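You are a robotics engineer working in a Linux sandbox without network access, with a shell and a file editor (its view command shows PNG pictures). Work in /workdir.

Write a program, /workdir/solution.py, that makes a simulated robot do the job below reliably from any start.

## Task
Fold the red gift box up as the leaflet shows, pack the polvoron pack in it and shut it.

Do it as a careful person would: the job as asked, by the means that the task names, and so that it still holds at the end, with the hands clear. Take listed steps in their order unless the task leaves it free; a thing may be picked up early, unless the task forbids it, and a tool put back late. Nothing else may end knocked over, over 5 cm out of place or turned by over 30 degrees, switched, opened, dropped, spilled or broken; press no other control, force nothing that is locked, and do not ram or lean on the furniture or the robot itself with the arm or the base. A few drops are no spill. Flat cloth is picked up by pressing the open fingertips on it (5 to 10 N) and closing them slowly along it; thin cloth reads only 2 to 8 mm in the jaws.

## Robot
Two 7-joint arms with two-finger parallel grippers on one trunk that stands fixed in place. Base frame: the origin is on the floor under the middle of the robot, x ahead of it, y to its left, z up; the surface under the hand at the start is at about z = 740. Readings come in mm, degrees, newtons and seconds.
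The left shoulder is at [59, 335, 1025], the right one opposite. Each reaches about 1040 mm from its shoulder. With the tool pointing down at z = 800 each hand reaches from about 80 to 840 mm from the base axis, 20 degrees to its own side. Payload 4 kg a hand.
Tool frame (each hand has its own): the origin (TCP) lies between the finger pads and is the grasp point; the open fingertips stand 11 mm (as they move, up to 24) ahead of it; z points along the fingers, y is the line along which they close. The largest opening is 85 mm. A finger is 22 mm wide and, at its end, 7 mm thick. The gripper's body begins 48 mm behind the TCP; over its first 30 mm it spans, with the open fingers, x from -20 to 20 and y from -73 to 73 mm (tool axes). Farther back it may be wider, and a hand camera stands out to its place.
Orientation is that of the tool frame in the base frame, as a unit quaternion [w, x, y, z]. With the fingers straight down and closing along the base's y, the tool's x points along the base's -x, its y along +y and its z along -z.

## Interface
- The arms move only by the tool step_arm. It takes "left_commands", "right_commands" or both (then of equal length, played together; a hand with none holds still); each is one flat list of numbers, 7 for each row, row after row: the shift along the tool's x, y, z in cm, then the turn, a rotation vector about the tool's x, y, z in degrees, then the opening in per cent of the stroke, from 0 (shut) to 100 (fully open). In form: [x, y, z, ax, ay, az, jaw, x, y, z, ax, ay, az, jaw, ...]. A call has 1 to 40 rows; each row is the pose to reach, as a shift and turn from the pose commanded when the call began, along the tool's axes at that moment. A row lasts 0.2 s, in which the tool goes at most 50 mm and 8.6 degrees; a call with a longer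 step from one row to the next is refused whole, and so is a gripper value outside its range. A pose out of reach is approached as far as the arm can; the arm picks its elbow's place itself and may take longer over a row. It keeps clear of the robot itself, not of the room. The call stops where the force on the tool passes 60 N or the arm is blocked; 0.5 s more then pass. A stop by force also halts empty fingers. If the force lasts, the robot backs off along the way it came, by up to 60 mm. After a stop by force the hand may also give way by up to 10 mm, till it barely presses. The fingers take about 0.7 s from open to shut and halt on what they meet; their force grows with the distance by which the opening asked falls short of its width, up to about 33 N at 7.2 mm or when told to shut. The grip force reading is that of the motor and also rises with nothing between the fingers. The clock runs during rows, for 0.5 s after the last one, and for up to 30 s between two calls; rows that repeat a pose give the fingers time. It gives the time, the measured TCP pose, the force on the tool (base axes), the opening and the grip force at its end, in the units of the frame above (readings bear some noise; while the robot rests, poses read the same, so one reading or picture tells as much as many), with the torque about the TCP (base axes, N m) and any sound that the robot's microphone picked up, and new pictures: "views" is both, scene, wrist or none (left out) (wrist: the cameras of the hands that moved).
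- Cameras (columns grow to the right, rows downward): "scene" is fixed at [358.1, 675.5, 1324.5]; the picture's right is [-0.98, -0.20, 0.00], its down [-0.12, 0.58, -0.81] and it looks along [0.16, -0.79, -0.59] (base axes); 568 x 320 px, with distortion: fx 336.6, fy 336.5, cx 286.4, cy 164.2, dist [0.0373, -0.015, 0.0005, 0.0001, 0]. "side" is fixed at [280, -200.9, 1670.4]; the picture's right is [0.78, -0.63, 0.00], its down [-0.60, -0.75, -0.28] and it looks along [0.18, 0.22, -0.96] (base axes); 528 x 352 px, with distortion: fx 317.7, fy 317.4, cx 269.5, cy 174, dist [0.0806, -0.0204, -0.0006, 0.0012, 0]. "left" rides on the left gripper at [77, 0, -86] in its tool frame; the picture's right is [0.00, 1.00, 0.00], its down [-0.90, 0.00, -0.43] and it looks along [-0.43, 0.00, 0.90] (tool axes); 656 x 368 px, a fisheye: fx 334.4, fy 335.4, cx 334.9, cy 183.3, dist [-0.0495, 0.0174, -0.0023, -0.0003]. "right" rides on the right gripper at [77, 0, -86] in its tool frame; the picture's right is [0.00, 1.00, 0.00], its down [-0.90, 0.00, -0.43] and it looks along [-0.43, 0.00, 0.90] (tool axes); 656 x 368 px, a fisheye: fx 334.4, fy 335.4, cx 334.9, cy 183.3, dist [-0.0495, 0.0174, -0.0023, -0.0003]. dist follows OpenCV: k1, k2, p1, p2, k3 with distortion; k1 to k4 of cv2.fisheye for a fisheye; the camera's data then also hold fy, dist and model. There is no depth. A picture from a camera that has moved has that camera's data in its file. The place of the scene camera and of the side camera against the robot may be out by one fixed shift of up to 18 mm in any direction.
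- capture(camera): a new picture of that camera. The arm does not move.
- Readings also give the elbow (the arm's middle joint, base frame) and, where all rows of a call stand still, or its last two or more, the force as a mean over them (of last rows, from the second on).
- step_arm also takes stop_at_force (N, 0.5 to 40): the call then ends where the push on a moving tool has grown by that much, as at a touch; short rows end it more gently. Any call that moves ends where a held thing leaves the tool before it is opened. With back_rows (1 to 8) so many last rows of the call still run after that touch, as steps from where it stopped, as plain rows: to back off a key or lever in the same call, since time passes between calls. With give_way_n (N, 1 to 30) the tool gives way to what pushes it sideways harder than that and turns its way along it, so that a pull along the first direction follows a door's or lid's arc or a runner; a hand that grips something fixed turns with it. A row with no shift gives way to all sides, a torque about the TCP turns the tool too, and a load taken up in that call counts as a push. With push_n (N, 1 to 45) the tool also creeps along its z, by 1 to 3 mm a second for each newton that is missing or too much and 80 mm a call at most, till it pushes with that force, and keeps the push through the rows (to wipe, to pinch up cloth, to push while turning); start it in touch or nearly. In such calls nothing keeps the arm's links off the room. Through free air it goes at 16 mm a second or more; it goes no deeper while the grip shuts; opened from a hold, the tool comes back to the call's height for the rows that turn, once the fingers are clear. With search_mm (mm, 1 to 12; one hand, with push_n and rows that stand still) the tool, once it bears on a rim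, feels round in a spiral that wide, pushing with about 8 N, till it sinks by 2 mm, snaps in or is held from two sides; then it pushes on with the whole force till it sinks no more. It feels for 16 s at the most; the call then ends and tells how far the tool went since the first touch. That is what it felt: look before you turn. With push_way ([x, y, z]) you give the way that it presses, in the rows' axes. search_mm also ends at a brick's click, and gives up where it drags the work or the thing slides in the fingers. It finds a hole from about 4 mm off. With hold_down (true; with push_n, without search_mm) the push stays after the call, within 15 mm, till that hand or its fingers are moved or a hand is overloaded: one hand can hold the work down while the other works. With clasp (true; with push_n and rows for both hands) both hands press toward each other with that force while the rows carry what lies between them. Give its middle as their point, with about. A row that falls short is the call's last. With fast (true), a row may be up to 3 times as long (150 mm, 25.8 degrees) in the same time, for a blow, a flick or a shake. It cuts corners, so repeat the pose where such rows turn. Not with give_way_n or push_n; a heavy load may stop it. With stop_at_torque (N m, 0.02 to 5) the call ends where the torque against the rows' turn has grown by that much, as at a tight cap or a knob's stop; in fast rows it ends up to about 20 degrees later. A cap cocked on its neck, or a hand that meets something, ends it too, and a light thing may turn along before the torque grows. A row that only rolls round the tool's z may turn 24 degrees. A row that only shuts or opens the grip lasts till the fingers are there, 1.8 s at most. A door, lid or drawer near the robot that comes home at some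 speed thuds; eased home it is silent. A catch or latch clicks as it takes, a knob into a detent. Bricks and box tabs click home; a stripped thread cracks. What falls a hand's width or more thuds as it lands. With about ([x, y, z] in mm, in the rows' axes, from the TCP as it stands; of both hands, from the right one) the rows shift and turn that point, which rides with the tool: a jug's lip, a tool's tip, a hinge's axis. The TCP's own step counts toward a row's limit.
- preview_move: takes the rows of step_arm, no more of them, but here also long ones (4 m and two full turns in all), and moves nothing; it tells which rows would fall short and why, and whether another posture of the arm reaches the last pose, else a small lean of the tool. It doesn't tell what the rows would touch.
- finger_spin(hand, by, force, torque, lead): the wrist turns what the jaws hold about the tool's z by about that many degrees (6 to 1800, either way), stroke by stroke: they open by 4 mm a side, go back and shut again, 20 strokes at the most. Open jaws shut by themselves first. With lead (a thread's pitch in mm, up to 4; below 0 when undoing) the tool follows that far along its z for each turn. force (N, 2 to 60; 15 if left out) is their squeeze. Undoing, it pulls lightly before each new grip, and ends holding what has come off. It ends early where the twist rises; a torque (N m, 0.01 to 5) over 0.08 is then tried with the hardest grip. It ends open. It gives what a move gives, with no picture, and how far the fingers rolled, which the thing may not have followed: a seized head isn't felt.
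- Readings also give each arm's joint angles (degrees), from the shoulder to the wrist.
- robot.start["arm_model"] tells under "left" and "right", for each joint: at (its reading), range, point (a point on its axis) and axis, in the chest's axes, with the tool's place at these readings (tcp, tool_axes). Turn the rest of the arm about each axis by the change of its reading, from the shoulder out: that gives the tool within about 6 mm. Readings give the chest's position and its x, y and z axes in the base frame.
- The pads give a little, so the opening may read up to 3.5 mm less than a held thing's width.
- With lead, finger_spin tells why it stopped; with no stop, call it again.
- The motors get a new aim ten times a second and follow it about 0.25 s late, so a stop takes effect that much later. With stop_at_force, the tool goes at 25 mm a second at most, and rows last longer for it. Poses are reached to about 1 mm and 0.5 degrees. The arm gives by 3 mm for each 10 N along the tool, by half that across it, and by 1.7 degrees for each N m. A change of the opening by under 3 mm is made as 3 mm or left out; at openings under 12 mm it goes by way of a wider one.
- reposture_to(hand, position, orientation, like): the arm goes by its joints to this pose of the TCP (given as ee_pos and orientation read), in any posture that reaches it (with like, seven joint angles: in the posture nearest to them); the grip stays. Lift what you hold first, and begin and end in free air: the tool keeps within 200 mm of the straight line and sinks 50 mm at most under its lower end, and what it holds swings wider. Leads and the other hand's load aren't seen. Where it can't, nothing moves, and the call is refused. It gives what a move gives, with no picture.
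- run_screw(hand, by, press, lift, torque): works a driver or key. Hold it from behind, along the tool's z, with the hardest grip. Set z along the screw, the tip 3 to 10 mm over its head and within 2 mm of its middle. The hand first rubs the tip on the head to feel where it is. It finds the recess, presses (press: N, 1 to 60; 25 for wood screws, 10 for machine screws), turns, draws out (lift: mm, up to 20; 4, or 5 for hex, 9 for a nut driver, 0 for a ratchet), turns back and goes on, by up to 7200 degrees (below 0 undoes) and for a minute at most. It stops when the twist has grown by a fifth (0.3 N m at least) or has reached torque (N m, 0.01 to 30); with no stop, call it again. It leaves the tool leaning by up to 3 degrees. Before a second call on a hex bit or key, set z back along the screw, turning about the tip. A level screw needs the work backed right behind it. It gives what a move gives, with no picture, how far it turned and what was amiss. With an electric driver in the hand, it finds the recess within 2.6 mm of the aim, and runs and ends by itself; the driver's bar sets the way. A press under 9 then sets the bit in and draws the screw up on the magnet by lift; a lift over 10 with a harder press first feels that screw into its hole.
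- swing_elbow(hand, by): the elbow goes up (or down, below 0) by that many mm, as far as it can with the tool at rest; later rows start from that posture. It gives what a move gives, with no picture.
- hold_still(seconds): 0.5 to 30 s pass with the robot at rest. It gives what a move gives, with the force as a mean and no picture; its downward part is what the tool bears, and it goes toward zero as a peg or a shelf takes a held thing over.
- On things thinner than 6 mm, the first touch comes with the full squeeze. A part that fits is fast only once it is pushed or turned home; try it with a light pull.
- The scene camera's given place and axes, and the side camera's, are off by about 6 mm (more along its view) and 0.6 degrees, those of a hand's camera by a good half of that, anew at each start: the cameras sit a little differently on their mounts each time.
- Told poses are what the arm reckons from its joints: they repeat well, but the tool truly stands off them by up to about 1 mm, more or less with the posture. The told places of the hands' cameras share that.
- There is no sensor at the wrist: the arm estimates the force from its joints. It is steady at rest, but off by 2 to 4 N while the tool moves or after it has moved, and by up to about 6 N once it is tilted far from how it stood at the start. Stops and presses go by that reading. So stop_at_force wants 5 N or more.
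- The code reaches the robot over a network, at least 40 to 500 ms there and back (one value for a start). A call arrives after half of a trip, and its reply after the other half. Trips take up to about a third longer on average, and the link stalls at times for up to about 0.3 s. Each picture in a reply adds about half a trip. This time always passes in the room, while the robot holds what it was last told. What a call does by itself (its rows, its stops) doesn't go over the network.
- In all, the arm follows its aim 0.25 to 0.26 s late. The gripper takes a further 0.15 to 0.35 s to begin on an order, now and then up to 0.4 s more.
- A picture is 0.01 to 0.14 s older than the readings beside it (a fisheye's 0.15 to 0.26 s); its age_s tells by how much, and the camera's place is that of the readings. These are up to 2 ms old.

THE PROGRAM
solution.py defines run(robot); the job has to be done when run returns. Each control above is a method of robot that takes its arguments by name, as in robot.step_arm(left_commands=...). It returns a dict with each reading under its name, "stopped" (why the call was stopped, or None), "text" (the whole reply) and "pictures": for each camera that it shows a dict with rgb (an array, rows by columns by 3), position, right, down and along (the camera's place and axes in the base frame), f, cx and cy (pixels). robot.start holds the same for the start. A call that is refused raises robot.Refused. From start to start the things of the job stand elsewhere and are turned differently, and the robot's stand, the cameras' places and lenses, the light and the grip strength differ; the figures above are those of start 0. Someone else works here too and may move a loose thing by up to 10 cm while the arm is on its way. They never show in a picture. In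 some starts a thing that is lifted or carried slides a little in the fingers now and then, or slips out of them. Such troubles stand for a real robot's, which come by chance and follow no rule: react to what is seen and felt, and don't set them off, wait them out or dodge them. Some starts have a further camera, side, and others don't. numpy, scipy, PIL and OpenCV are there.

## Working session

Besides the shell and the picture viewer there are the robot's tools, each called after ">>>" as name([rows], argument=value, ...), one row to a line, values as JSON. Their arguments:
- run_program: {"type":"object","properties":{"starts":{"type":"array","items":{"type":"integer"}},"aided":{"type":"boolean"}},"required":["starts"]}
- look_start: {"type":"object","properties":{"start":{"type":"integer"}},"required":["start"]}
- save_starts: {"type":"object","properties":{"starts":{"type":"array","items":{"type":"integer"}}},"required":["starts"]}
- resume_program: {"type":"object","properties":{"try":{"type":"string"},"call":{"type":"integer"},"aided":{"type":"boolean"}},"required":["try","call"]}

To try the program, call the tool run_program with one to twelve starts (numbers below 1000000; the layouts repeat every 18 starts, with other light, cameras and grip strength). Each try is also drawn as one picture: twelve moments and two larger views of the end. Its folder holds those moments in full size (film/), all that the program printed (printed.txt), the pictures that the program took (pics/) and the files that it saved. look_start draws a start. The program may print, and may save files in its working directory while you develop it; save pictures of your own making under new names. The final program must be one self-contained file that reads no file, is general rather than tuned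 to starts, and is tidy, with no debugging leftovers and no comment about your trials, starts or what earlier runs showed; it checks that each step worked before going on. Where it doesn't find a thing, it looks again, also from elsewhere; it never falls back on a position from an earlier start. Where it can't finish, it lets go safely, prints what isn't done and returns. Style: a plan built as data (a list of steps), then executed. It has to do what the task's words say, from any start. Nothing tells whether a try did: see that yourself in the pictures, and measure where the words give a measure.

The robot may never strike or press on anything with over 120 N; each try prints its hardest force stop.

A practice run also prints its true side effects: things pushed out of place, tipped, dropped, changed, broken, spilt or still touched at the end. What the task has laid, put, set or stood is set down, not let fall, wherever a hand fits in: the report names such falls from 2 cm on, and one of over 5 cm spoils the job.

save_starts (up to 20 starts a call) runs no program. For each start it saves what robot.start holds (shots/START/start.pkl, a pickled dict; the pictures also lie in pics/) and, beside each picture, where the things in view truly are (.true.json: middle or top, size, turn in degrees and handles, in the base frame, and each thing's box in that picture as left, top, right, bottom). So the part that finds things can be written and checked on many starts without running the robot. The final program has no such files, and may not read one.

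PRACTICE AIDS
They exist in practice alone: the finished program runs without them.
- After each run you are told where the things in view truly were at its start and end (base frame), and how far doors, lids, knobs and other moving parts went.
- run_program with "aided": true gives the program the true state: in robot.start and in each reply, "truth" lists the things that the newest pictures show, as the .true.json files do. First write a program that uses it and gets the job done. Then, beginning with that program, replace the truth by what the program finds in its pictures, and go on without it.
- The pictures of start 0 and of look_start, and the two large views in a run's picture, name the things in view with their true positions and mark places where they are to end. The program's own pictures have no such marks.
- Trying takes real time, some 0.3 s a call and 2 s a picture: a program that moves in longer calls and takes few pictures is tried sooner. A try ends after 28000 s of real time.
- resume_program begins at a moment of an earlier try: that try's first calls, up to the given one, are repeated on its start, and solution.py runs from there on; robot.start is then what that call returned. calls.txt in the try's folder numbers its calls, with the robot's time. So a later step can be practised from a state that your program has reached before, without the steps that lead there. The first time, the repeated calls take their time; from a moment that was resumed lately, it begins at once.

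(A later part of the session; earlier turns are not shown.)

```bash
cd /workdir && cat src/e_steps.py
```

```text
# ---------------------------------------------------------------- finding and arranging things

ACROSS = (405.0, 25.0, 0.0)      # the box's place for raising the long walls: lid to the left
FACING = (405.0, 130.0, -90.0)   # its place for the rest: front wall toward the robot
PARKING = (450.0, -300.0, 0.0)   # where the pack waits
SHOULDERS = {"left": (59, 335, 1025), "right": (59, -335, 1025)}


def take_stand(job):
    for hand, side in SIDES.items():
        tip = Tip((440, 80 - 220 * side, 290), 0, opening=job.arms.state[hand][6])
        job.square_elbow(hand, job.frame(0, 0).state(hand, tip))


def survey(job):
    """Looks over the table, from further places while the box or the pack is missing."""
    views, found = job.views_from(440, 80, 0, 290, 220), False
    for lookout in ((400, 80, 180, 290, 220), (440, -40, 0, 300, 260), (420, 200, 180, 300, 280)):
        views = views[-4:] + job.views_from(*lookout)
        job.known.update(x=450, y=100)
        found = job.locate(views, reach=(200, 400))
        if job.spot_pack(views, (450, 0), (220, 500)) and found:
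            return
    raise Trouble("the pack isn't to be seen" if found else "the box isn't to be seen")


def feel_table(job):
    """Touches the box's floor for the table's height."""
    hand = "left" if job["y"] > -50 else "right"
    tip = Tip((0, 0, 25), -job["yaw"])
    job.approach({hand: tip})
    job.move(hand, tip.moved(0, 0, -40), step=2, stop_at_force=8)
    felt = job.arms.state[hand][2] - CARD
    if not job.arms.reading["stopped"] or abs(felt - job["z"]) > 15:
        raise Trouble("the box's floor wasn't felt")
    job.known["z"] = TABLE if abs(felt - TABLE) < 2 else felt   # the arm's reading is no finer
    job.loose = SEATS


def calibrate(job):
    """Finds how the cameras sit on the hands, from several views of the flat blank."""
    x, y = job["x"], job["y"] + 45
    views = []
    for lookout in ((x + 70, y, 0, 210), (x, y, 0, 120, 130), (x, y, 180, 120, 130), (x - 70, y, 180, 210)):
        views += job.views_from(*lookout)
    result = fit(views, job.known, {**POSE, **SEATS})
    if result.share < 0.85:
        raise Trouble("the views of the blank disagree")
    job.known, job.loose = result.values, {}


def is_at(frame, place, within=15.0, turned=5.0):
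    return np.hypot(*(frame.origin[:2] - place[:2])) < within and abs(wrap(frame.yaw - place[2])) < turned


def handier(hand, tips, frame):
    """Of several equal ways to hold the hand, the one that leaves its wrist most room to turn."""
    return min(tips, key=lambda tip: abs(frame.state(hand, tip)[3] - ROLL_MIDDLE[hand]))


def carry(job, tips, frames, **options):
    """Takes the hands along with a frame that passes through `frames`."""
    ways = {hand: [frame.state(hand, tip) for frame in frames] for hand, tip in tips.items()}
    for hand, way in ways.items():
        for before, state in zip([job.arms.state[hand]] + way, way):
            state[3] = wrap(state[3], before[3])
    job.arms.follow(ways, swing=6, **options)


def slide_blank(job, place):
    """Shifts the blank and turns it part of the way, a fingertip in each of two opposite notches."""
    middle = np.array([0, 45, 0])
    start = job.box.origin + turn(EZ, job["yaw"]) @ middle
    goal = job.frame(*place).origin + turn(EZ, place[2]) @ middle
    swing = wrap(place[2] - job["yaw"])
    swing /= abs(swing) // 72 + 1
    if np.linalg.norm(goal - start) > 60 and abs(swing) > 20:
        swing = 0
    stations = [(start + (goal - start) * k, job["yaw"]) for k in (0, 0.5)]
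    stations += [(goal, job["yaw"] + swing * k) for k in np.linspace(0, 1, 8)]
    frames = [Frame(at - turn(EZ, yaw) @ middle, yaw) for at, yaw in stations]

    def notches(corner, gap, height):
        at = np.multiply(corner, (142 + gap, 62 + gap))
        return {hand: handier(hand, [Tip((*(side * at), height), a) for a in (90, -90)], frames[4])
                for hand, side in SIDES.items()}

    def room(corner):
        """How far the wrists stay from the ends of their reach and from crossing, less the way that
        fingertips go forward where the table's edge may be."""
        wrists = {hand: np.array([frame.state(hand, tip)[:3] for frame in frames]) + (0, 0, 333)
                  for hand, tip in notches(corner, 0, 0).items()}
        spans = np.concatenate([np.linalg.norm(wrists[hand] - SHOULDERS[hand], axis=1) for hand in HANDS])
        apart = (wrists["left"] - wrists["right"])[:, 1].min()
        forward = sum(np.diff(np.minimum(wrist[:, 0], 345)).clip(0).sum() for wrist in wrists.values())
        return min(spans.min() - 245, 725 - spans.max(), apart / 2, 20) - forward / 6

    corner = max(((1, 1), (1, -1), (-1, 1), (-1, -1)), key=room)
    job.approach(notches(corner, 9, 70))
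    job.together({hand: [tip] for hand, tip in notches(corner, 9, 8).items()})
    job.together({hand: [notches(corner, gap, -2)[hand] for gap in (9, 2)] for hand in HANDS}, step=4)
    carry(job, notches(corner, 2, -2), frames, step=10, stop_at_force=20)
    job.known.update(x=frames[-1].origin[0], y=frames[-1].origin[1], yaw=frames[-1].yaw)


def front_grip(job, reach, opening, azimuth=0):
    """Fingers astride the front wall, their tips `reach` from its hinge."""
    at = np.array([-25, -51, CARD / 2]) + upright(180 - job["front"]) * reach
    return Tip(at, azimuth, 90 - job["front"], -90, opening)


def slide_box(job, place):
    """Takes the box by its front wall and slides it to the place."""
    start, goal = job.box, job.frame(*place)
    swing = np.clip(wrap(goal.yaw - start.yaw), -100, 100)
    frames = [Frame(start.origin + (goal.origin - start.origin) * k, start.yaw + swing * k)
              for k in np.linspace(0, 1, 9)]
    azimuth = handier("right", [front_grip(job, 0, 0, a) for a in (0, 180)], frames[4]).azimuth
    job.approach({"right": front_grip(job, 70, 26, azimuth)})
    job.move("right", front_grip(job, 28, 26, azimuth), step=15)
    job.move("right", front_grip(job, 28, 0, azimuth), hold=3)
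    carry(job, {"right": front_grip(job, 28, 0, azimuth)}, frames, step=20)
    job.known.update(x=goal.origin[0], y=goal.origin[1], yaw=frames[-1].yaw)
    job.move("right", front_grip(job, 28, 22, azimuth), hold=2)
    job.move("right", front_grip(job, 75, 22, azimuth), step=20)


def bring(job, place):
    """Slides the box until it is seen to lie at the place."""
    for _ in range(5):
        if is_at(job.box, place):
            return
        (slide_box if job["front"] > 60 else slide_blank)(job, place)
        job.look()
    raise Trouble("the box doesn't follow the hands")


# ---------------------------------------------------------------- the pack

def pack_grip(job, hand, height, opening, frame):
    return handier(hand, [Tip((0, 0, height), a, opening=opening) for a in (0, 180)], frame)


def find_pack(job):
    """Looks for the pack where it was, then over the whole table."""
    for lookout in ((400, -100, 180, 290, 200), (440, -60, 0, 290, 220), (420, 200, 180, 300, 250)):
        if job.spot_pack(job.views_from(*lookout), (450, 0), (220, 500)):
            return
    raise Trouble("the pack isn't to be seen")


def move_pack(job, goal, clearance):
    """Picks the pack up and sets it down in the goal frame, lifted by `clearance` on the way."""
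    if job.pack is None:
        find_pack(job)
    hand = "right" if job.pack.origin[1] < 200 else "left"
    job.approach({hand: pack_grip(job, hand, 110, 80, job.pack)}, job.pack)
    for _ in range(4):
        before = job.pack
        if not job.spot_pack(job.capture([hand]), before.origin[:2], (130, 130)):
            raise Trouble("the pack isn't where it was")
        low = job.arms.state[hand][2] < job["z"] + 70
        if low and is_at(job.pack, (*before.origin[:2], before.yaw), 5, 5):
            break
        job.move(hand, pack_grip(job, hand, 60, 80, job.pack), frame=job.pack, hold=2)
    else:
        raise Trouble("the pack doesn't lie still")
    start, job.pack = job.pack, None
    job.move(hand, pack_grip(job, hand, 11, 80, start), frame=start, step=12)
    job.move(hand, pack_grip(job, hand, 11, PACK_WIDTH - 3, start), frame=start, hold=3)
    if job.arms.width(hand) < PACK_WIDTH - 2:
        raise Trouble("the jaws missed the pack")
    held = [pack_grip(job, hand, 11 + clearance, PACK_WIDTH - 3, frame) for frame in (start, goal)]
    job.move(hand, held[0], frame=start, step=15, carrying=True)
    job.move(hand, held[1], frame=goal, step=25, swing=6, carrying=True)
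    job.move(hand, held[1].moved(0, 0, 12 - clearance), frame=goal, step=15, hold=0, carrying=True)
    job.move(hand, held[1].moved(0, 0, -clearance), frame=goal, step=4)
    job.move(hand, pack_grip(job, hand, 11, 62, goal), frame=goal, hold=3)
    job.move(hand, pack_grip(job, hand, 25, 62, goal), pack_grip(job, hand, 110, 62, goal), frame=goal, step=15, hold=2)
    job.spot_pack(job.capture([hand]), goal.origin[:2], (60, 60))


def park_pack(job):
    move_pack(job, job.frame(*PARKING), 14)


def is_parked(job):
    return job.pack is not None and job.pack.origin[1] + 68 * abs(sin(job.pack.yaw)) < -265


def pack_box(job):
    move_pack(job, Frame(job.box.origin + CARD * EZ, job["yaw"]), 75)


def is_packed(job):
    if job.pack is None:
        return False
    x, y, _ = turn(EZ, -job["yaw"]) @ (job.pack.origin - job.box.origin)
    return abs(x) < 9 and abs(y) < 14 and abs(sin(job.pack.yaw - job["yaw"])) < 0.15


# ---------------------------------------------------------------- the long walls

def hands_at(side):
    """The hand on that side of the box, and the other."""
    return (side, "left" if side == "right" else "right")


def pry(job, hand, edge, inward, length):
    """Sets shut fingertips against the edge of a flat flap and lifts it by friction."""
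    def tip(depth, height, lean=0.0):
        return Tip(np.r_[edge, height] + level(inward) * depth, inward, lean, inward + 180, spot=(11, 0))

    radius = length - 7
    job.move(hand, tip(-7, 20), tip(-7, 4), tip(-7, 1), tip(-7, -2))
    job.move(hand, tip(7, -2), step=3)
    job.move(hand, *(tip(length - radius * cos(a), radius * sin(a) - 1.5, a / 2) for a in range(5, 51, 5)), step=4)
    job.move(hand, tip(-15, 35, 25), step=15)


def lift_tuck(job):
    hold = Tip((0, 150, 25), 90, 35, -90, 85)
    job.approach({"left": Tip((0, 255, 60), -90), "right": hold.moved(0, -20, 35)})
    job.move("right", hold)
    job.move("right", hold.moved(0, 0, -31), step=6)
    pry(job, "left", (0, 248), -90, 45)
    job.move("right", hold.moved(0, -10, 15), step=15)


FLOOR_HOLD = Tip((-25, -5, 20), -90, 35, 90, 85)   # the left hand's open fingertips, over the floor


def lift_front(job):
    job.approach({"left": FLOOR_HOLD.moved(0, 15, 40), "right": Tip((-25, -120, 60), 90)})
    job.move("left", FLOOR_HOLD)
    job.move("left", FLOOR_HOLD.moved(0, 0, -21), step=6)
    pry(job, "right", (-25, -102), 90, 51)
    job.move("left", FLOOR_HOLD, step=15)


def raise_front(job):
    """Folds the front wall nearly flat onto the floor, so that it springs back to upright."""
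    def sweep(angle):
        tip = Tip((0, 0, 0), 0, np.interp(angle, (60, 140), (50, 35)), -90)
        x, y, _ = tip.axes.T
        push = upright(90 - angle)
        at = (-25, -51, CARD / 2) + upright(180 - angle) * 42 - push * (7 * abs(y @ push) + CARD / 2)
        return tip._replace(at=at).above(1 + 7 * abs(y[2]))

    under = Tip((-25, -99, 6.5), 0, 50, -90)
    job.approach({"left": FLOOR_HOLD.moved(0, 15, 40), "right": under.moved(0, -25, 55)})
    job.together({"left": [FLOOR_HOLD], "right": [under.moved(0, -21, 24)]})
    job.move("left", FLOOR_HOLD.moved(0, 0, -21), step=6)
    job.move("right", under.moved(0, -16, 0), under, *map(sweep, range(20, 141, 10)), step=10)
    job.move("left", FLOOR_HOLD.moved(0, 10, -5), FLOOR_HOLD.moved(0, 35, -5), FLOOR_HOLD.moved(0, 35, -18), step=10)
    job.move("right", sweep(150), sweep(182 + 5 * job.attempt), step=6)
    job.move("right", *map(sweep, range(150, 69, -10)), step=12)
    job.together({"left": [FLOOR_HOLD.moved(0, 45, 20)], "right": [sweep(70).moved(0, -20, 30)]}, step=20)


def raise_back(job):
    """Takes the lid and, by it, folds the back wall far over, so that it springs back to upright."""
    def lid(wall, slope, opening=0, reach=75):
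        at = (0, 51, CARD / 2) + upright(wall) * 52.2 + upright(slope) * reach
        return Tip(at, 0, 90 - slope, 90, opening)

    def scoop(y, z, lean=55):
        return Tip((0, y, z), 0, lean, 90, 50, (0, -25))

    flat = job["back"] < 30
    rest = job["back"], job["back"] + job["lid"]
    job.approach({"left": scoop(270, 60) if flat else lid(*rest, 50, 170), "right": front_grip(job, 70, 30)})
    job.move("right", front_grip(job, 25, 30), step=20)
    job.move("right", front_grip(job, 25, 0), hold=3)
    if flat:
        job.move("left", scoop(265, 30), scoop(262, 7), scoop(235, 7), scoop(232, 25), scoop(222, 55, 60),
                 scoop(171, 41, 64), step=10)
        job.move("left", Tip((0, 171, 42), 0, 64, 90), hold=4)
        job.move("left", lid(45, 45), lid(80, 65), step=12, hold=0)
    else:
        job.move("left", lid(*rest, 50), step=15)
        job.move("left", lid(*rest), hold=4)
    if job.arms.width("left") < 0.5:
        raise Trouble("the jaws missed the lid")
    job.move("left", lid(110, 80), lid(125, 85), step=12)
    job.move("right", front_grip(job, 25, 70), hold=2)
    job.move("right", front_grip(job, 90, 70), Tip((0, -270, 150), 0, 25, -90, 30))
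    job.move("left", lid(150, 95), lid(165, 102), lid(180, 110), step=10)
    job.move("left", lid(190, 114), step=10)
    with suppress(Trouble):   # a stop by force only means that the wall can go no further
        job.move("left", lid(198 + 4 * job.attempt, 117), step=5)
    job.move("left", lid(150, 95), lid(125, 82), lid(105, 72), lid(86, 58, 0, 72), step=12)
    job.move("left", lid(86, 58, 30, 72), hold=3)
    job.move("left", lid(86, 58, 30, 165))


# ---------------------------------------------------------------- the ends

def lift_end(job, side):
    hand, other = hands_at(side)
    s, outward = SIDES[side], 90 - 90 * SIDES[side]
    hold = Tip((s * 112, -22, 15), -90, 30, outward + 180)
    job.approach({other: hold.moved(-s * 25, 0, 80), hand: Tip((s * 225, -22, 80), outward + 180, 15, outward)})
    job.move(other, hold)
    job.move(other, hold.moved(0, 0, -24), step=6)
    pry(job, hand, (s * 198, -22), outward + 180, 53)
    job.together({other: [hold.moved(-s * 40, 0, 85)], hand: [Tip((s * 230, -22, 90), outward + 180, 25, outward)]})


def floor_hold(side, height):
    """The other hand's shut fingertips over the floor, leaning away from the end that is worked on."""
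    away = 90 + 90 * SIDES[side]
    return Tip((-SIDES[side] * 20, -12, height), away, 20, away, spot=(11, 0))


def hold_floor(job, side, working_tip):
    hand, other = hands_at(side)
    job.approach({other: floor_hold(side, 90), hand: working_tip})
    job.move(other, floor_hold(side, 10))
    job.move(other, floor_hold(side, -6), step=6)


def fold_ears(job, side):
    """Sweeps both ears of an end far inward, so that they spring back to square."""
    hand, other = hands_at(side)
    s = SIDES[side]

    def sweep(wall, angle, gap=0.0):
        f = 1 if wall == "back" else -1
        up, inward = upright(90 - f * (90 - job[wall])), upright(90 + f * job[wall])
        at = (s * 88.4, f * 51, CARD / 2) + up * 12
        at = at + (s * EX * cos(angle) + inward * sin(angle)) * np.interp(angle, (0, 90, 150), (38, 31, 39))
        lean = np.interp(angle, (0, 50), (53, 42)) if wall == "back" else 42
        tip = Tip(at, -90, lean, 90 - 90 * s - (12 * s if wall == "back" else 0))
        return tip.touching(inward * cos(angle) - s * EX * sin(angle), gap).above(np.interp(angle, (0, 50), (16, 9)))

    hold_floor(job, side, sweep("front", -48, 6).moved(s * 45, 0, 60))
    for wall, f in (("front", -1), ("back", 1)):
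        start, end = sweep(wall, -48, 6), sweep(wall, 75)
        job.move(hand, start.moved(s * 45, f * 10, 60), start.moved(s * 30, f * 12, 0), start)
        job.move(hand, *(sweep(wall, a) for a in range(-30, 151, 15)), step=10)
        job.move(hand, *(sweep(wall, a) for a in range(135, 74, -15)), end.moved(s * 40, 0, 10),
                 end.moved(s * 70, 0, 60), step=20)
    job.move(other, floor_hold(side, 90), step=20)


def lock_end(job, side):
    """Rolls an end's outer wall, top and inner wall over the ears and presses its tab home."""
    hand, other = hands_at(side)
    s, outward = SIDES[side], 90 - 90 * SIDES[side]

    def ray(angle):
        return np.array([s * cos(angle), 0, sin(angle)])

    def outer(x, z, lean, opening):
        """The outer finger's tip at x, z."""
        return Tip((s * x, 0, z), -90, lean, outward, opening, (0, -s * opening / 2))

    def behind(wall, bend, reach, lean, opening, finger=1):
        """A finger's tip (1: the inner one) under the inner wall, which is bent against the outer."""
        tip = Tip((0, 0, 0), -90, lean, outward, opening, (0, finger * s * (opening / 2 + 3.5)))
        push = ray(wall + bend + 90)
        at = (s * 90.8, 0, CARD / 2) + 52 * ray(wall) + 4.7 * ray(wall + bend / 2) + reach * ray(wall + bend)
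        return tip._replace(at=at - push * (CARD / 2 + 3.5 * abs(tip.axes[:, 1] @ push)))

    def astride(z, opening):
        return Tip((s * 88.4, 0, z), -90, opening=opening)

    hold_floor(job, side, outer(235, 70, 50, 30))
    job.move(hand, outer(225, 40, 50, 30), outer(210, 6.5, 50, 30))
    job.move(hand, outer(184, 6.5, 50, 30), behind(8, 22, 27, 50, 30, -1), behind(25, 32, 27, 50, 30, -1),
             behind(42, 42, 27, 45, 30, -1), step=10)
    job.move(hand, behind(25, 25, 30, 50, 30, -1), outer(185, 25, 50, 30), outer(215, 35, 50, 30),
             outer(215, 22, 50, 0), step=15)
    # The crease beside the outer wall has to give before the next one, so it is ironed first.
    job.move(hand, behind(10, 15, 36, 50, 0), behind(25, 30, 36, 50, 0), behind(45, 35, 30, 50, 0),
             behind(70, 30, 20, 48, 0), behind(89, 35, 14, 40, 0), step=10)
    job.move(hand, outer(87, 62, 15, 0), outer(86, 50, -5, 0), step=6, hold=2)
    job.move(hand, outer(88, 62, 10, 0), outer(115, 70, 30, 0), outer(150, 45, 45, 44), step=15)
    job.move(hand, behind(60, 62, 35, 45, 45), behind(72, 70, 33, 42, 48), outer(93, 42, 35, 44),
             outer(92.5, 42, 18, 37), outer(92.5, 38, 0, 31), step=10)
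    job.arms.sounds.clear()
    job.move(hand, outer(92.5, 24, 0, 22), step=6)
    job.move(hand, outer(92.5, 17, 0, 20), outer(92.5, 19, 0, 12), step=6, hold=2)
    job.move(hand, astride(14, 0), step=6, hold=3)
    job.move(hand, astride(-2, 0), step=6, hold=3)
    if any("click" in sound for sound in job.arms.sounds):
        job.clicked.add(side)
    job.move(hand, astride(16, 25), step=6, hold=3)
    job.together({hand: [astride(90, 25)], other: [floor_hold(side, 90)]}, step=20)


# ---------------------------------------------------------------- the lid

LID_HINGE = np.array([0, 51, 53.0])


def lid_grip(hand, slope, opening, back=0.0):
    """Fingers astride the tuck and the lid, which stands at `slope`; the hand leans to its own side."""
    s = SIDES[hand]
    body = upright(slope) * cos(15) + s * EX * sin(15)
    return Tip.along(LID_HINGE + upright(slope) * 82 - s * 22 * EX + body * back, body, -s * EX, opening)


def take_lid(job, hand):
    """Pinches the lid from above and returns its slope."""
    slope = max(job["back"] + job["lid"], 58 if hand == "left" else 80)
    job.approach({hand: lid_grip(hand, slope + 10, 55, 80).moved(0, -20, 20)})
    job.move(hand, lid_grip(hand, slope, 55, 75), lid_grip(hand, slope, 55))
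    job.move(hand, lid_grip(hand, slope, 0), hold=3)
    if job.arms.width(hand) < 0.5:
        raise Trouble("the jaws missed the lid")
    return slope


def fold_wing(job, side):
    """Holds the lid upright and sweeps a wing flat onto it, so that it springs back to square."""
    hand, other = hands_at(side)
    s, slope = SIDES[side], 84 if side == "right" else 80
    up, inward = upright(slope), upright(slope + 90)

    def sweep(angle, gap=0.0):
        tilt = np.interp(angle, (60, 170), (0, 25))
        body = (up + s * EX) / np.sqrt(2) * cos(tilt) + inward * sin(tilt)
        at = LID_HINGE + s * 82.4 * EX + up * 66 + (s * EX * cos(angle) + inward * sin(angle)) * 32
        return Tip.along(at, body, inward).touching(inward * cos(angle) - s * EX * sin(angle), gap)

    start, end = sweep(0, 10), sweep(75)
    job.approach({hand: start.moved(s * 70, 0, 30)})
    take_lid(job, other)
    job.move(other, lid_grip(other, slope, 0), step=12)
    job.move(hand, start.moved(s * 40, 0, 0), start)
    job.move(hand, *map(sweep, range(0, 181, 15)), step=10)
    job.move(hand, *map(sweep, range(165, 74, -15)), end.moved(s * 50, 0, 10), end.moved(s * 100, 0, 50), step=20)
    job.move(other, lid_grip(other, slope, 40), hold=3)
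    job.move(other, lid_grip(other, slope, 40, 85))


def shut_lid(job):
    """The left hand holds the lid half shut while the right bends the tuck in; then both press."""
    def clamp(lean, back=0.0):
        """One open finger behind the back wall, the other on the lid."""
        return Tip((0, 52 + back, 44), 0, lean, 90, 68, (0, -34))

    def bend(edge, angle):
        """The side of the shut fingers against the tuck's edge."""
        body, push = EX * sin(35) + upright(90 - angle) * cos(35), upright(180 - angle)
        return Tip.along(edge - body * 14 + push * 11, body, push)

    def tuck_edge(slope, angle):
        return LID_HINGE + upright(slope) * 99.6 + upright(slope + angle) * 45

    job.ready({"left": clamp(47)})
    slope = take_lid(job, "right")
    job.move("right", *(lid_grip("right", a, 0) for a in np.linspace(slope, 142, 5)[1:]), step=12)
    job.move("left", clamp(47, 50).moved(-150, 0, 130), clamp(47, 45).moved(0, 0, 25), clamp(47, 12))
    job.move("left", clamp(47), step=4)
    job.move("right", lid_grip("right", 139, 85), hold=3)
    job.move("right", lid_grip("right", 125, 85)._replace(at=lid_grip("right", 139, 85).at + upright(122) * 85))
    start = bend(tuck_edge(139, 13) + upright(143) * 15, 30)
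    job.move("right", start.moved(0, -30, 50), start)
    job.move("right", bend(tuck_edge(139, 13), 30), bend(tuck_edge(140, 30), 29), bend(tuck_edge(141, 50), 25),
             bend(tuck_edge(141, 70), 17), bend(tuck_edge(141, 90), 8), bend(np.array([0, -42, 73]), 0), step=5)
    job.together({"left": [clamp(32)], "right": [bend(np.array([0, -44.5, 71]), -6)]}, swing=3)
    job.move("left", clamp(26), swing=3)
    job.move("right", bend(np.array([0, -70, 75]), -6))
    job.move("left", clamp(13), swing=3)
    press = Tip((10, -32, 80), -90, 35, 0)
    job.move("right", press.moved(0, -38, 20), press)
    job.move("right", press.moved(0, 0, -26), step=5)
    job.together({"left": [clamp(20, 10).moved(0, 0, 10), clamp(25, 30).moved(-50, 0, 100)],
                  "right": [press.moved(30, 0, 40)]})
```

```bash
cd /workdir && cat dev.py mk.py vt.py sheet.py
```

```text
# ======== dev hook (not part of the final file)
import pickle,time,sys
np.set_printoptions(suppress=True,precision=1,linewidth=220)
NAMES={'left outer wall':'left outer','left wall top':'left top','left inner wall':'left inner','right outer wall':'right outer','right wall top':'right top','right inner wall':'right inner','front wall':'front','back wall':'back','tuck flap':'tuck','left lid wing':'left wing','right lid wing':'right wing'}
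def short(n): return ''.join(w[0] for w in n.split()).upper() if ' ' in n else n[:2]
class Spy:
    def __init__(s,r): s.r=r; s.start=r.start; s.Refused=r.Refused; s.n=RES['n'] if RES else 0; s.T={}; s.pics=[]; s.log=open('moves.txt','w'); s.clock=0; s.job=None; s.P=None
    def __getattr__(s,name):
        def f(**k):
            try: r=getattr(s.r,name)(**k)
            except s.Refused as e: print('REFUSED',name,e); raise
            s.n+=1; s.clock=r.get('clock',s.clock)
            if name!='capture': s.T={}
            for t in r.get('truth') or []:
                n=t['name']
                if n=='red gift box': s.T.update(x=t['centre'][0],y=t['centre'][1],yaw=t['yaw'],tilt=t['tilt'])
                elif n=='polvoron pack': s.T['pack']=(*t['centre'],t['yaw'],t['tilt'])
                elif 'now' in t: s.T[NAMES.get(n[13:],n[13:])]=t['now']
            if name=='capture': s.pics.append(r['pictures'][k['camera']])
            else:
                j=s.job; fr=sys._getframe(1)
                while fr.f_code.co_name in('follow','move','together','reposture','carry'): fr=fr.f_back
                out=f"{s.n} t{s.clock:.0f} {fr.f_code.co_name}:{fr.f_lineno}"
                for h in HANDS:
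                    if h+'_commands' in k or k.get('hand')==h:
                        w,*xyz=r[h+'_orientation']; A=Rotation.from_quat([*xyz,w]).as_matrix(); B=turn(EZ,-j['yaw'])
                        p=B@(r[h+'_ee_pos']+A[:,2]*tip_ahead(max(0,r[h+'_width']))-j.box.origin)
                        out+=f" {h[0].upper()}{p} F{np.round(B@np.array(r.get(h+'_mean force',r[h+'_contact_force']))).astype(int)} w{r[h+'_width']:.1f} g{r[h+'_grasp_force']:.0f} j{np.round(r[h+'_joint angles']).astype(int)}"
                extra=' '.join(l for l in r['text'].split('\n') if not l.startswith(('left_','right_','chest','clock','stopped','left joints','right joints')))
                s.log.write(out+' '+(r['stopped'] or '')+' '+extra+'\n'); s.log.flush()
                if (r['stopped'] and 'stop_at_force' not in k) or 'out of reach' in extra: print('  !',out,(r['stopped'] or '')[:90],extra[:200])
                if WATCH and fr.f_code.co_name in WATCH and getattr(s.r,'real',True):
                    s.capture(camera='side'); s.log.write('      '+tline(s.T)+'\n')
            return r
        return f
def tline(T): return ' '.join(f'{short(k)}={v:.0f}' for k,v in T.items() if k in FOLDS and abs(v)>.9)+' box '+' '.join(f"{T[k]:.0f}" for k in('x','y','yaw','tilt') if k in T)
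_locate=Job.locate; _spot=Job.spot_pack; _carry=carry_out; _fit=fit; LOOKS=[]; LAST=[None]
def fit(*a,**k): LAST[0]=_fit(*a,**k); LAST.append(LAST[0]); return LAST[0]
def locate(job,views,outcomes=(),**k):
    before=dict(job.known); ok=_locate(job,views,outcomes,**k); T=job.robot.T
    r=next((f for f in LAST[1:] if f.values is job.known),LAST[0]); del LAST[1:]
    ch={n for o in outcomes for n in o}
    print(f"  look n{job.robot.n} ok={ok} sh{r.share:.2f} box {job['x']:.0f},{job['y']:.0f},{job['yaw']:.0f}",('err '+str(np.array([job['x']-T['x'],job['y']-T['y'],wrap(job['yaw']-T['yaw'])]))) if 'x' in T else '',
      ' '.join(f"{short(n)}={job[n]:.0f}"+(f"({T[n]:.0f})" if n in T else '') for n in FOLDS if n in ch or abs(job[n]-T.get(n,job[n]))>4))
    LOOKS.append(dict(n=job.robot.n,views=[(v.hand,v.picture) for v in views],outcomes=outcomes,before=before,after=dict(job.known),truth=dict(T),loose=job.loose)); pickle.dump(LOOKS[-1],open(f'look{job.robot.n:03d}.pkl','wb')); LOOKS.clear()
    return ok
def spot(job,views,*a,**k):
    ok=_spot(job,views,*a,**k); T=job.robot.T
    print('  pack',(np.r_[job.pack.origin[:2],job.pack.yaw] if ok else None),T.get('pack')); return ok
Job.locate=locate; Job.spot_pack=spot
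def run(robot):
    spy=Spy(robot); job=spy.job=Job(spy); first=0; saves={}
    if RES:
        first=RES['step']; job.known=RES['known']; job.loose=RES['loose']; job.clicked=set(RES['clicked'])
        job.pack=RES['pack'] and Frame(np.array(RES['pack'][0]),RES['pack'][1]); job.arms.state={h:np.array(v) for h,v in RES['state'].items()}
    for number,step in list(enumerate(PLAN))[first:STOP]:
        saves[number]=dict(step=number,n=spy.n,known={k:float(v) for k,v in job.known.items()},loose=job.loose,clicked=list(job.clicked),pack=job.pack and (job.pack.origin.tolist(),float(job.pack.yaw)),state={h:v.tolist() for h,v in job.arms.state.items()})
        pickle.dump(saves,open('saves.pkl','wb')); print(f'#{number} {step.goal} n{spy.n} t{spy.clock:.0f}'); spy.log.write(f'#{number} {step.goal}\n')
        if not carry_out(job,step): job.withdraw(); print('NOT DONE',step.goal); return
    print('DONE',spy.clock)
# mk.py final | mk.py [RUNDIR STEP] [stop=N] [watch=fn,fn]
import sys,glob,pickle
src=''.join(open(f).read() for f in sorted(glob.glob('/workdir/src/*.py')))
a=[x for x in sys.argv[1:] if '=' not in x]; o=dict(x.split('=') for x in sys.argv[1:] if '=' in x)
if a==['final']: open('/workdir/solution.py','w').write(src); sys.exit()
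res=None
if a:
    d=glob.glob(f'/workdir/runs/{a[0]}*')[0]; res=pickle.load(open(d+'/saves.pkl','rb'))[int(a[1])]; print('resume',d.split('/')[-1],'call',res['n'])
    if 'step' in o: res['step']=int(o['step'])
open('/workdir/solution.py','w').write(src+f"\nRES={res!r}\nSTOP={o.get('stop')}\nWATCH={o['watch'].split(',') if 'watch' in o else None}\n"+open('/workdir/dev.py').read())
import pickle,sys,time
for f in ('a_motion','b_model','c_sight'): exec(open(f'/workdir/src/{f}.py').read())
np.set_printoptions(suppress=True,precision=2,linewidth=200)
def known0(**k):
    d={n:0. for n in FOLDS}; d.update(x=0.,y=0.,z=740.,yaw=0.); d.update({f'{h} {n}':0. for h in HANDS for n in SEAT}); d.update(k); return d
def truthpose(T):
    # least squares over all reported pivots for a flat blank
    P=[];Qq=[]
    for t in T:
        n=t['name']
        if n=='red gift box': b=t
    return b['centre'][0],b['centre'][1],b['yaw']
def overlay(view,known,reach=3,sc=1.5):
    im=cv2.resize(np.ascontiguousarray(view.picture['rgb'][:,:,::-1]),None,fx=sc,fy=sc,interpolation=cv2.INTER_CUBIC)
    e=view.edges(known,reach); R=rims(known); m=e.misses(known,R[0],R[2])
    for p in view.pixels(R[0],known): cv2.circle(im,tuple(np.round((p+.5)*sc-.5).astype(int)),0,(255,255,255),-1)
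    at=e.target+e.normal*m[:,None]
    for p,f,mm in zip(at,e.found,m): cv2.circle(im,tuple(np.round((p+.5)*sc-.5).astype(int)),1,(0,160,0) if f and abs(mm)<1.5 else (255,0,0),-1)
    return im
def tile(ims,c,fn='/workdir/v/a.png'):
    ims=list(ims)
    while len(ims)%c: ims.append(ims[0]*0)
    cv2.imwrite(fn,np.vstack([np.hstack(ims[i:i+c]) for i in range(0,len(ims),c)]))
import sys,cv2,glob,numpy as np
# usage: sheet.py run cam i0:i1[:step] cols scale [x0,y0,x1,y1] [gamma]
run,cam,sl,cols,sc=sys.argv[1:6]
d=sorted(glob.glob(f'/workdir/runs/{run}_*'))[0] if run!='last' else sorted(glob.glob('/workdir/runs/*'),key=lambda s:int(s.split('/')[-1].split('_')[0]))[-1]
f=sorted(glob.glob(d+'/film/*.png')) if cam=='film' else sorted(x for c in cam.split(',') for x in glob.glob(d+f'/pics/*_{c}.png'))
f=f[slice(*[int(x) if x else None for x in sl.split(':')])] if ':' in sl else [f[int(i)] for i in sl.split(',')]
ims=[]
for x in f:
    im=cv2.imread(x)
    if len(sys.argv)>6 and sys.argv[6]!='-':
        a=list(map(int,sys.argv[6].split(','))); im=im[a[1]:a[3],a[0]:a[2]]
    im=cv2.resize(im,None,fx=float(sc),fy=float(sc),interpolation=cv2.INTER_CUBIC if float(sc)>1 else cv2.INTER_AREA)
    if len(sys.argv)>7: im=(255*(im/255.)**float(sys.argv[7])).astype('uint8')
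    cv2.putText(im,x.split('/')[-1][:-4],(4,14),0,0.5,(255,255,0),1); ims.append(im)
H=max(i.shape[0] for i in ims);W=max(i.shape[1] for i in ims);c=int(cols)
ims=[np.pad(i,((0,H-i.shape[0]),(0,W-i.shape[1]),(0,0))) for i in ims]
while len(ims)%c: ims.append(ims[0]*0)
cv2.imwrite('/workdir/v/a.png',np.vstack([np.hstack(ims[i:i+c]) for i in range(0,len(ims),c)]))
```

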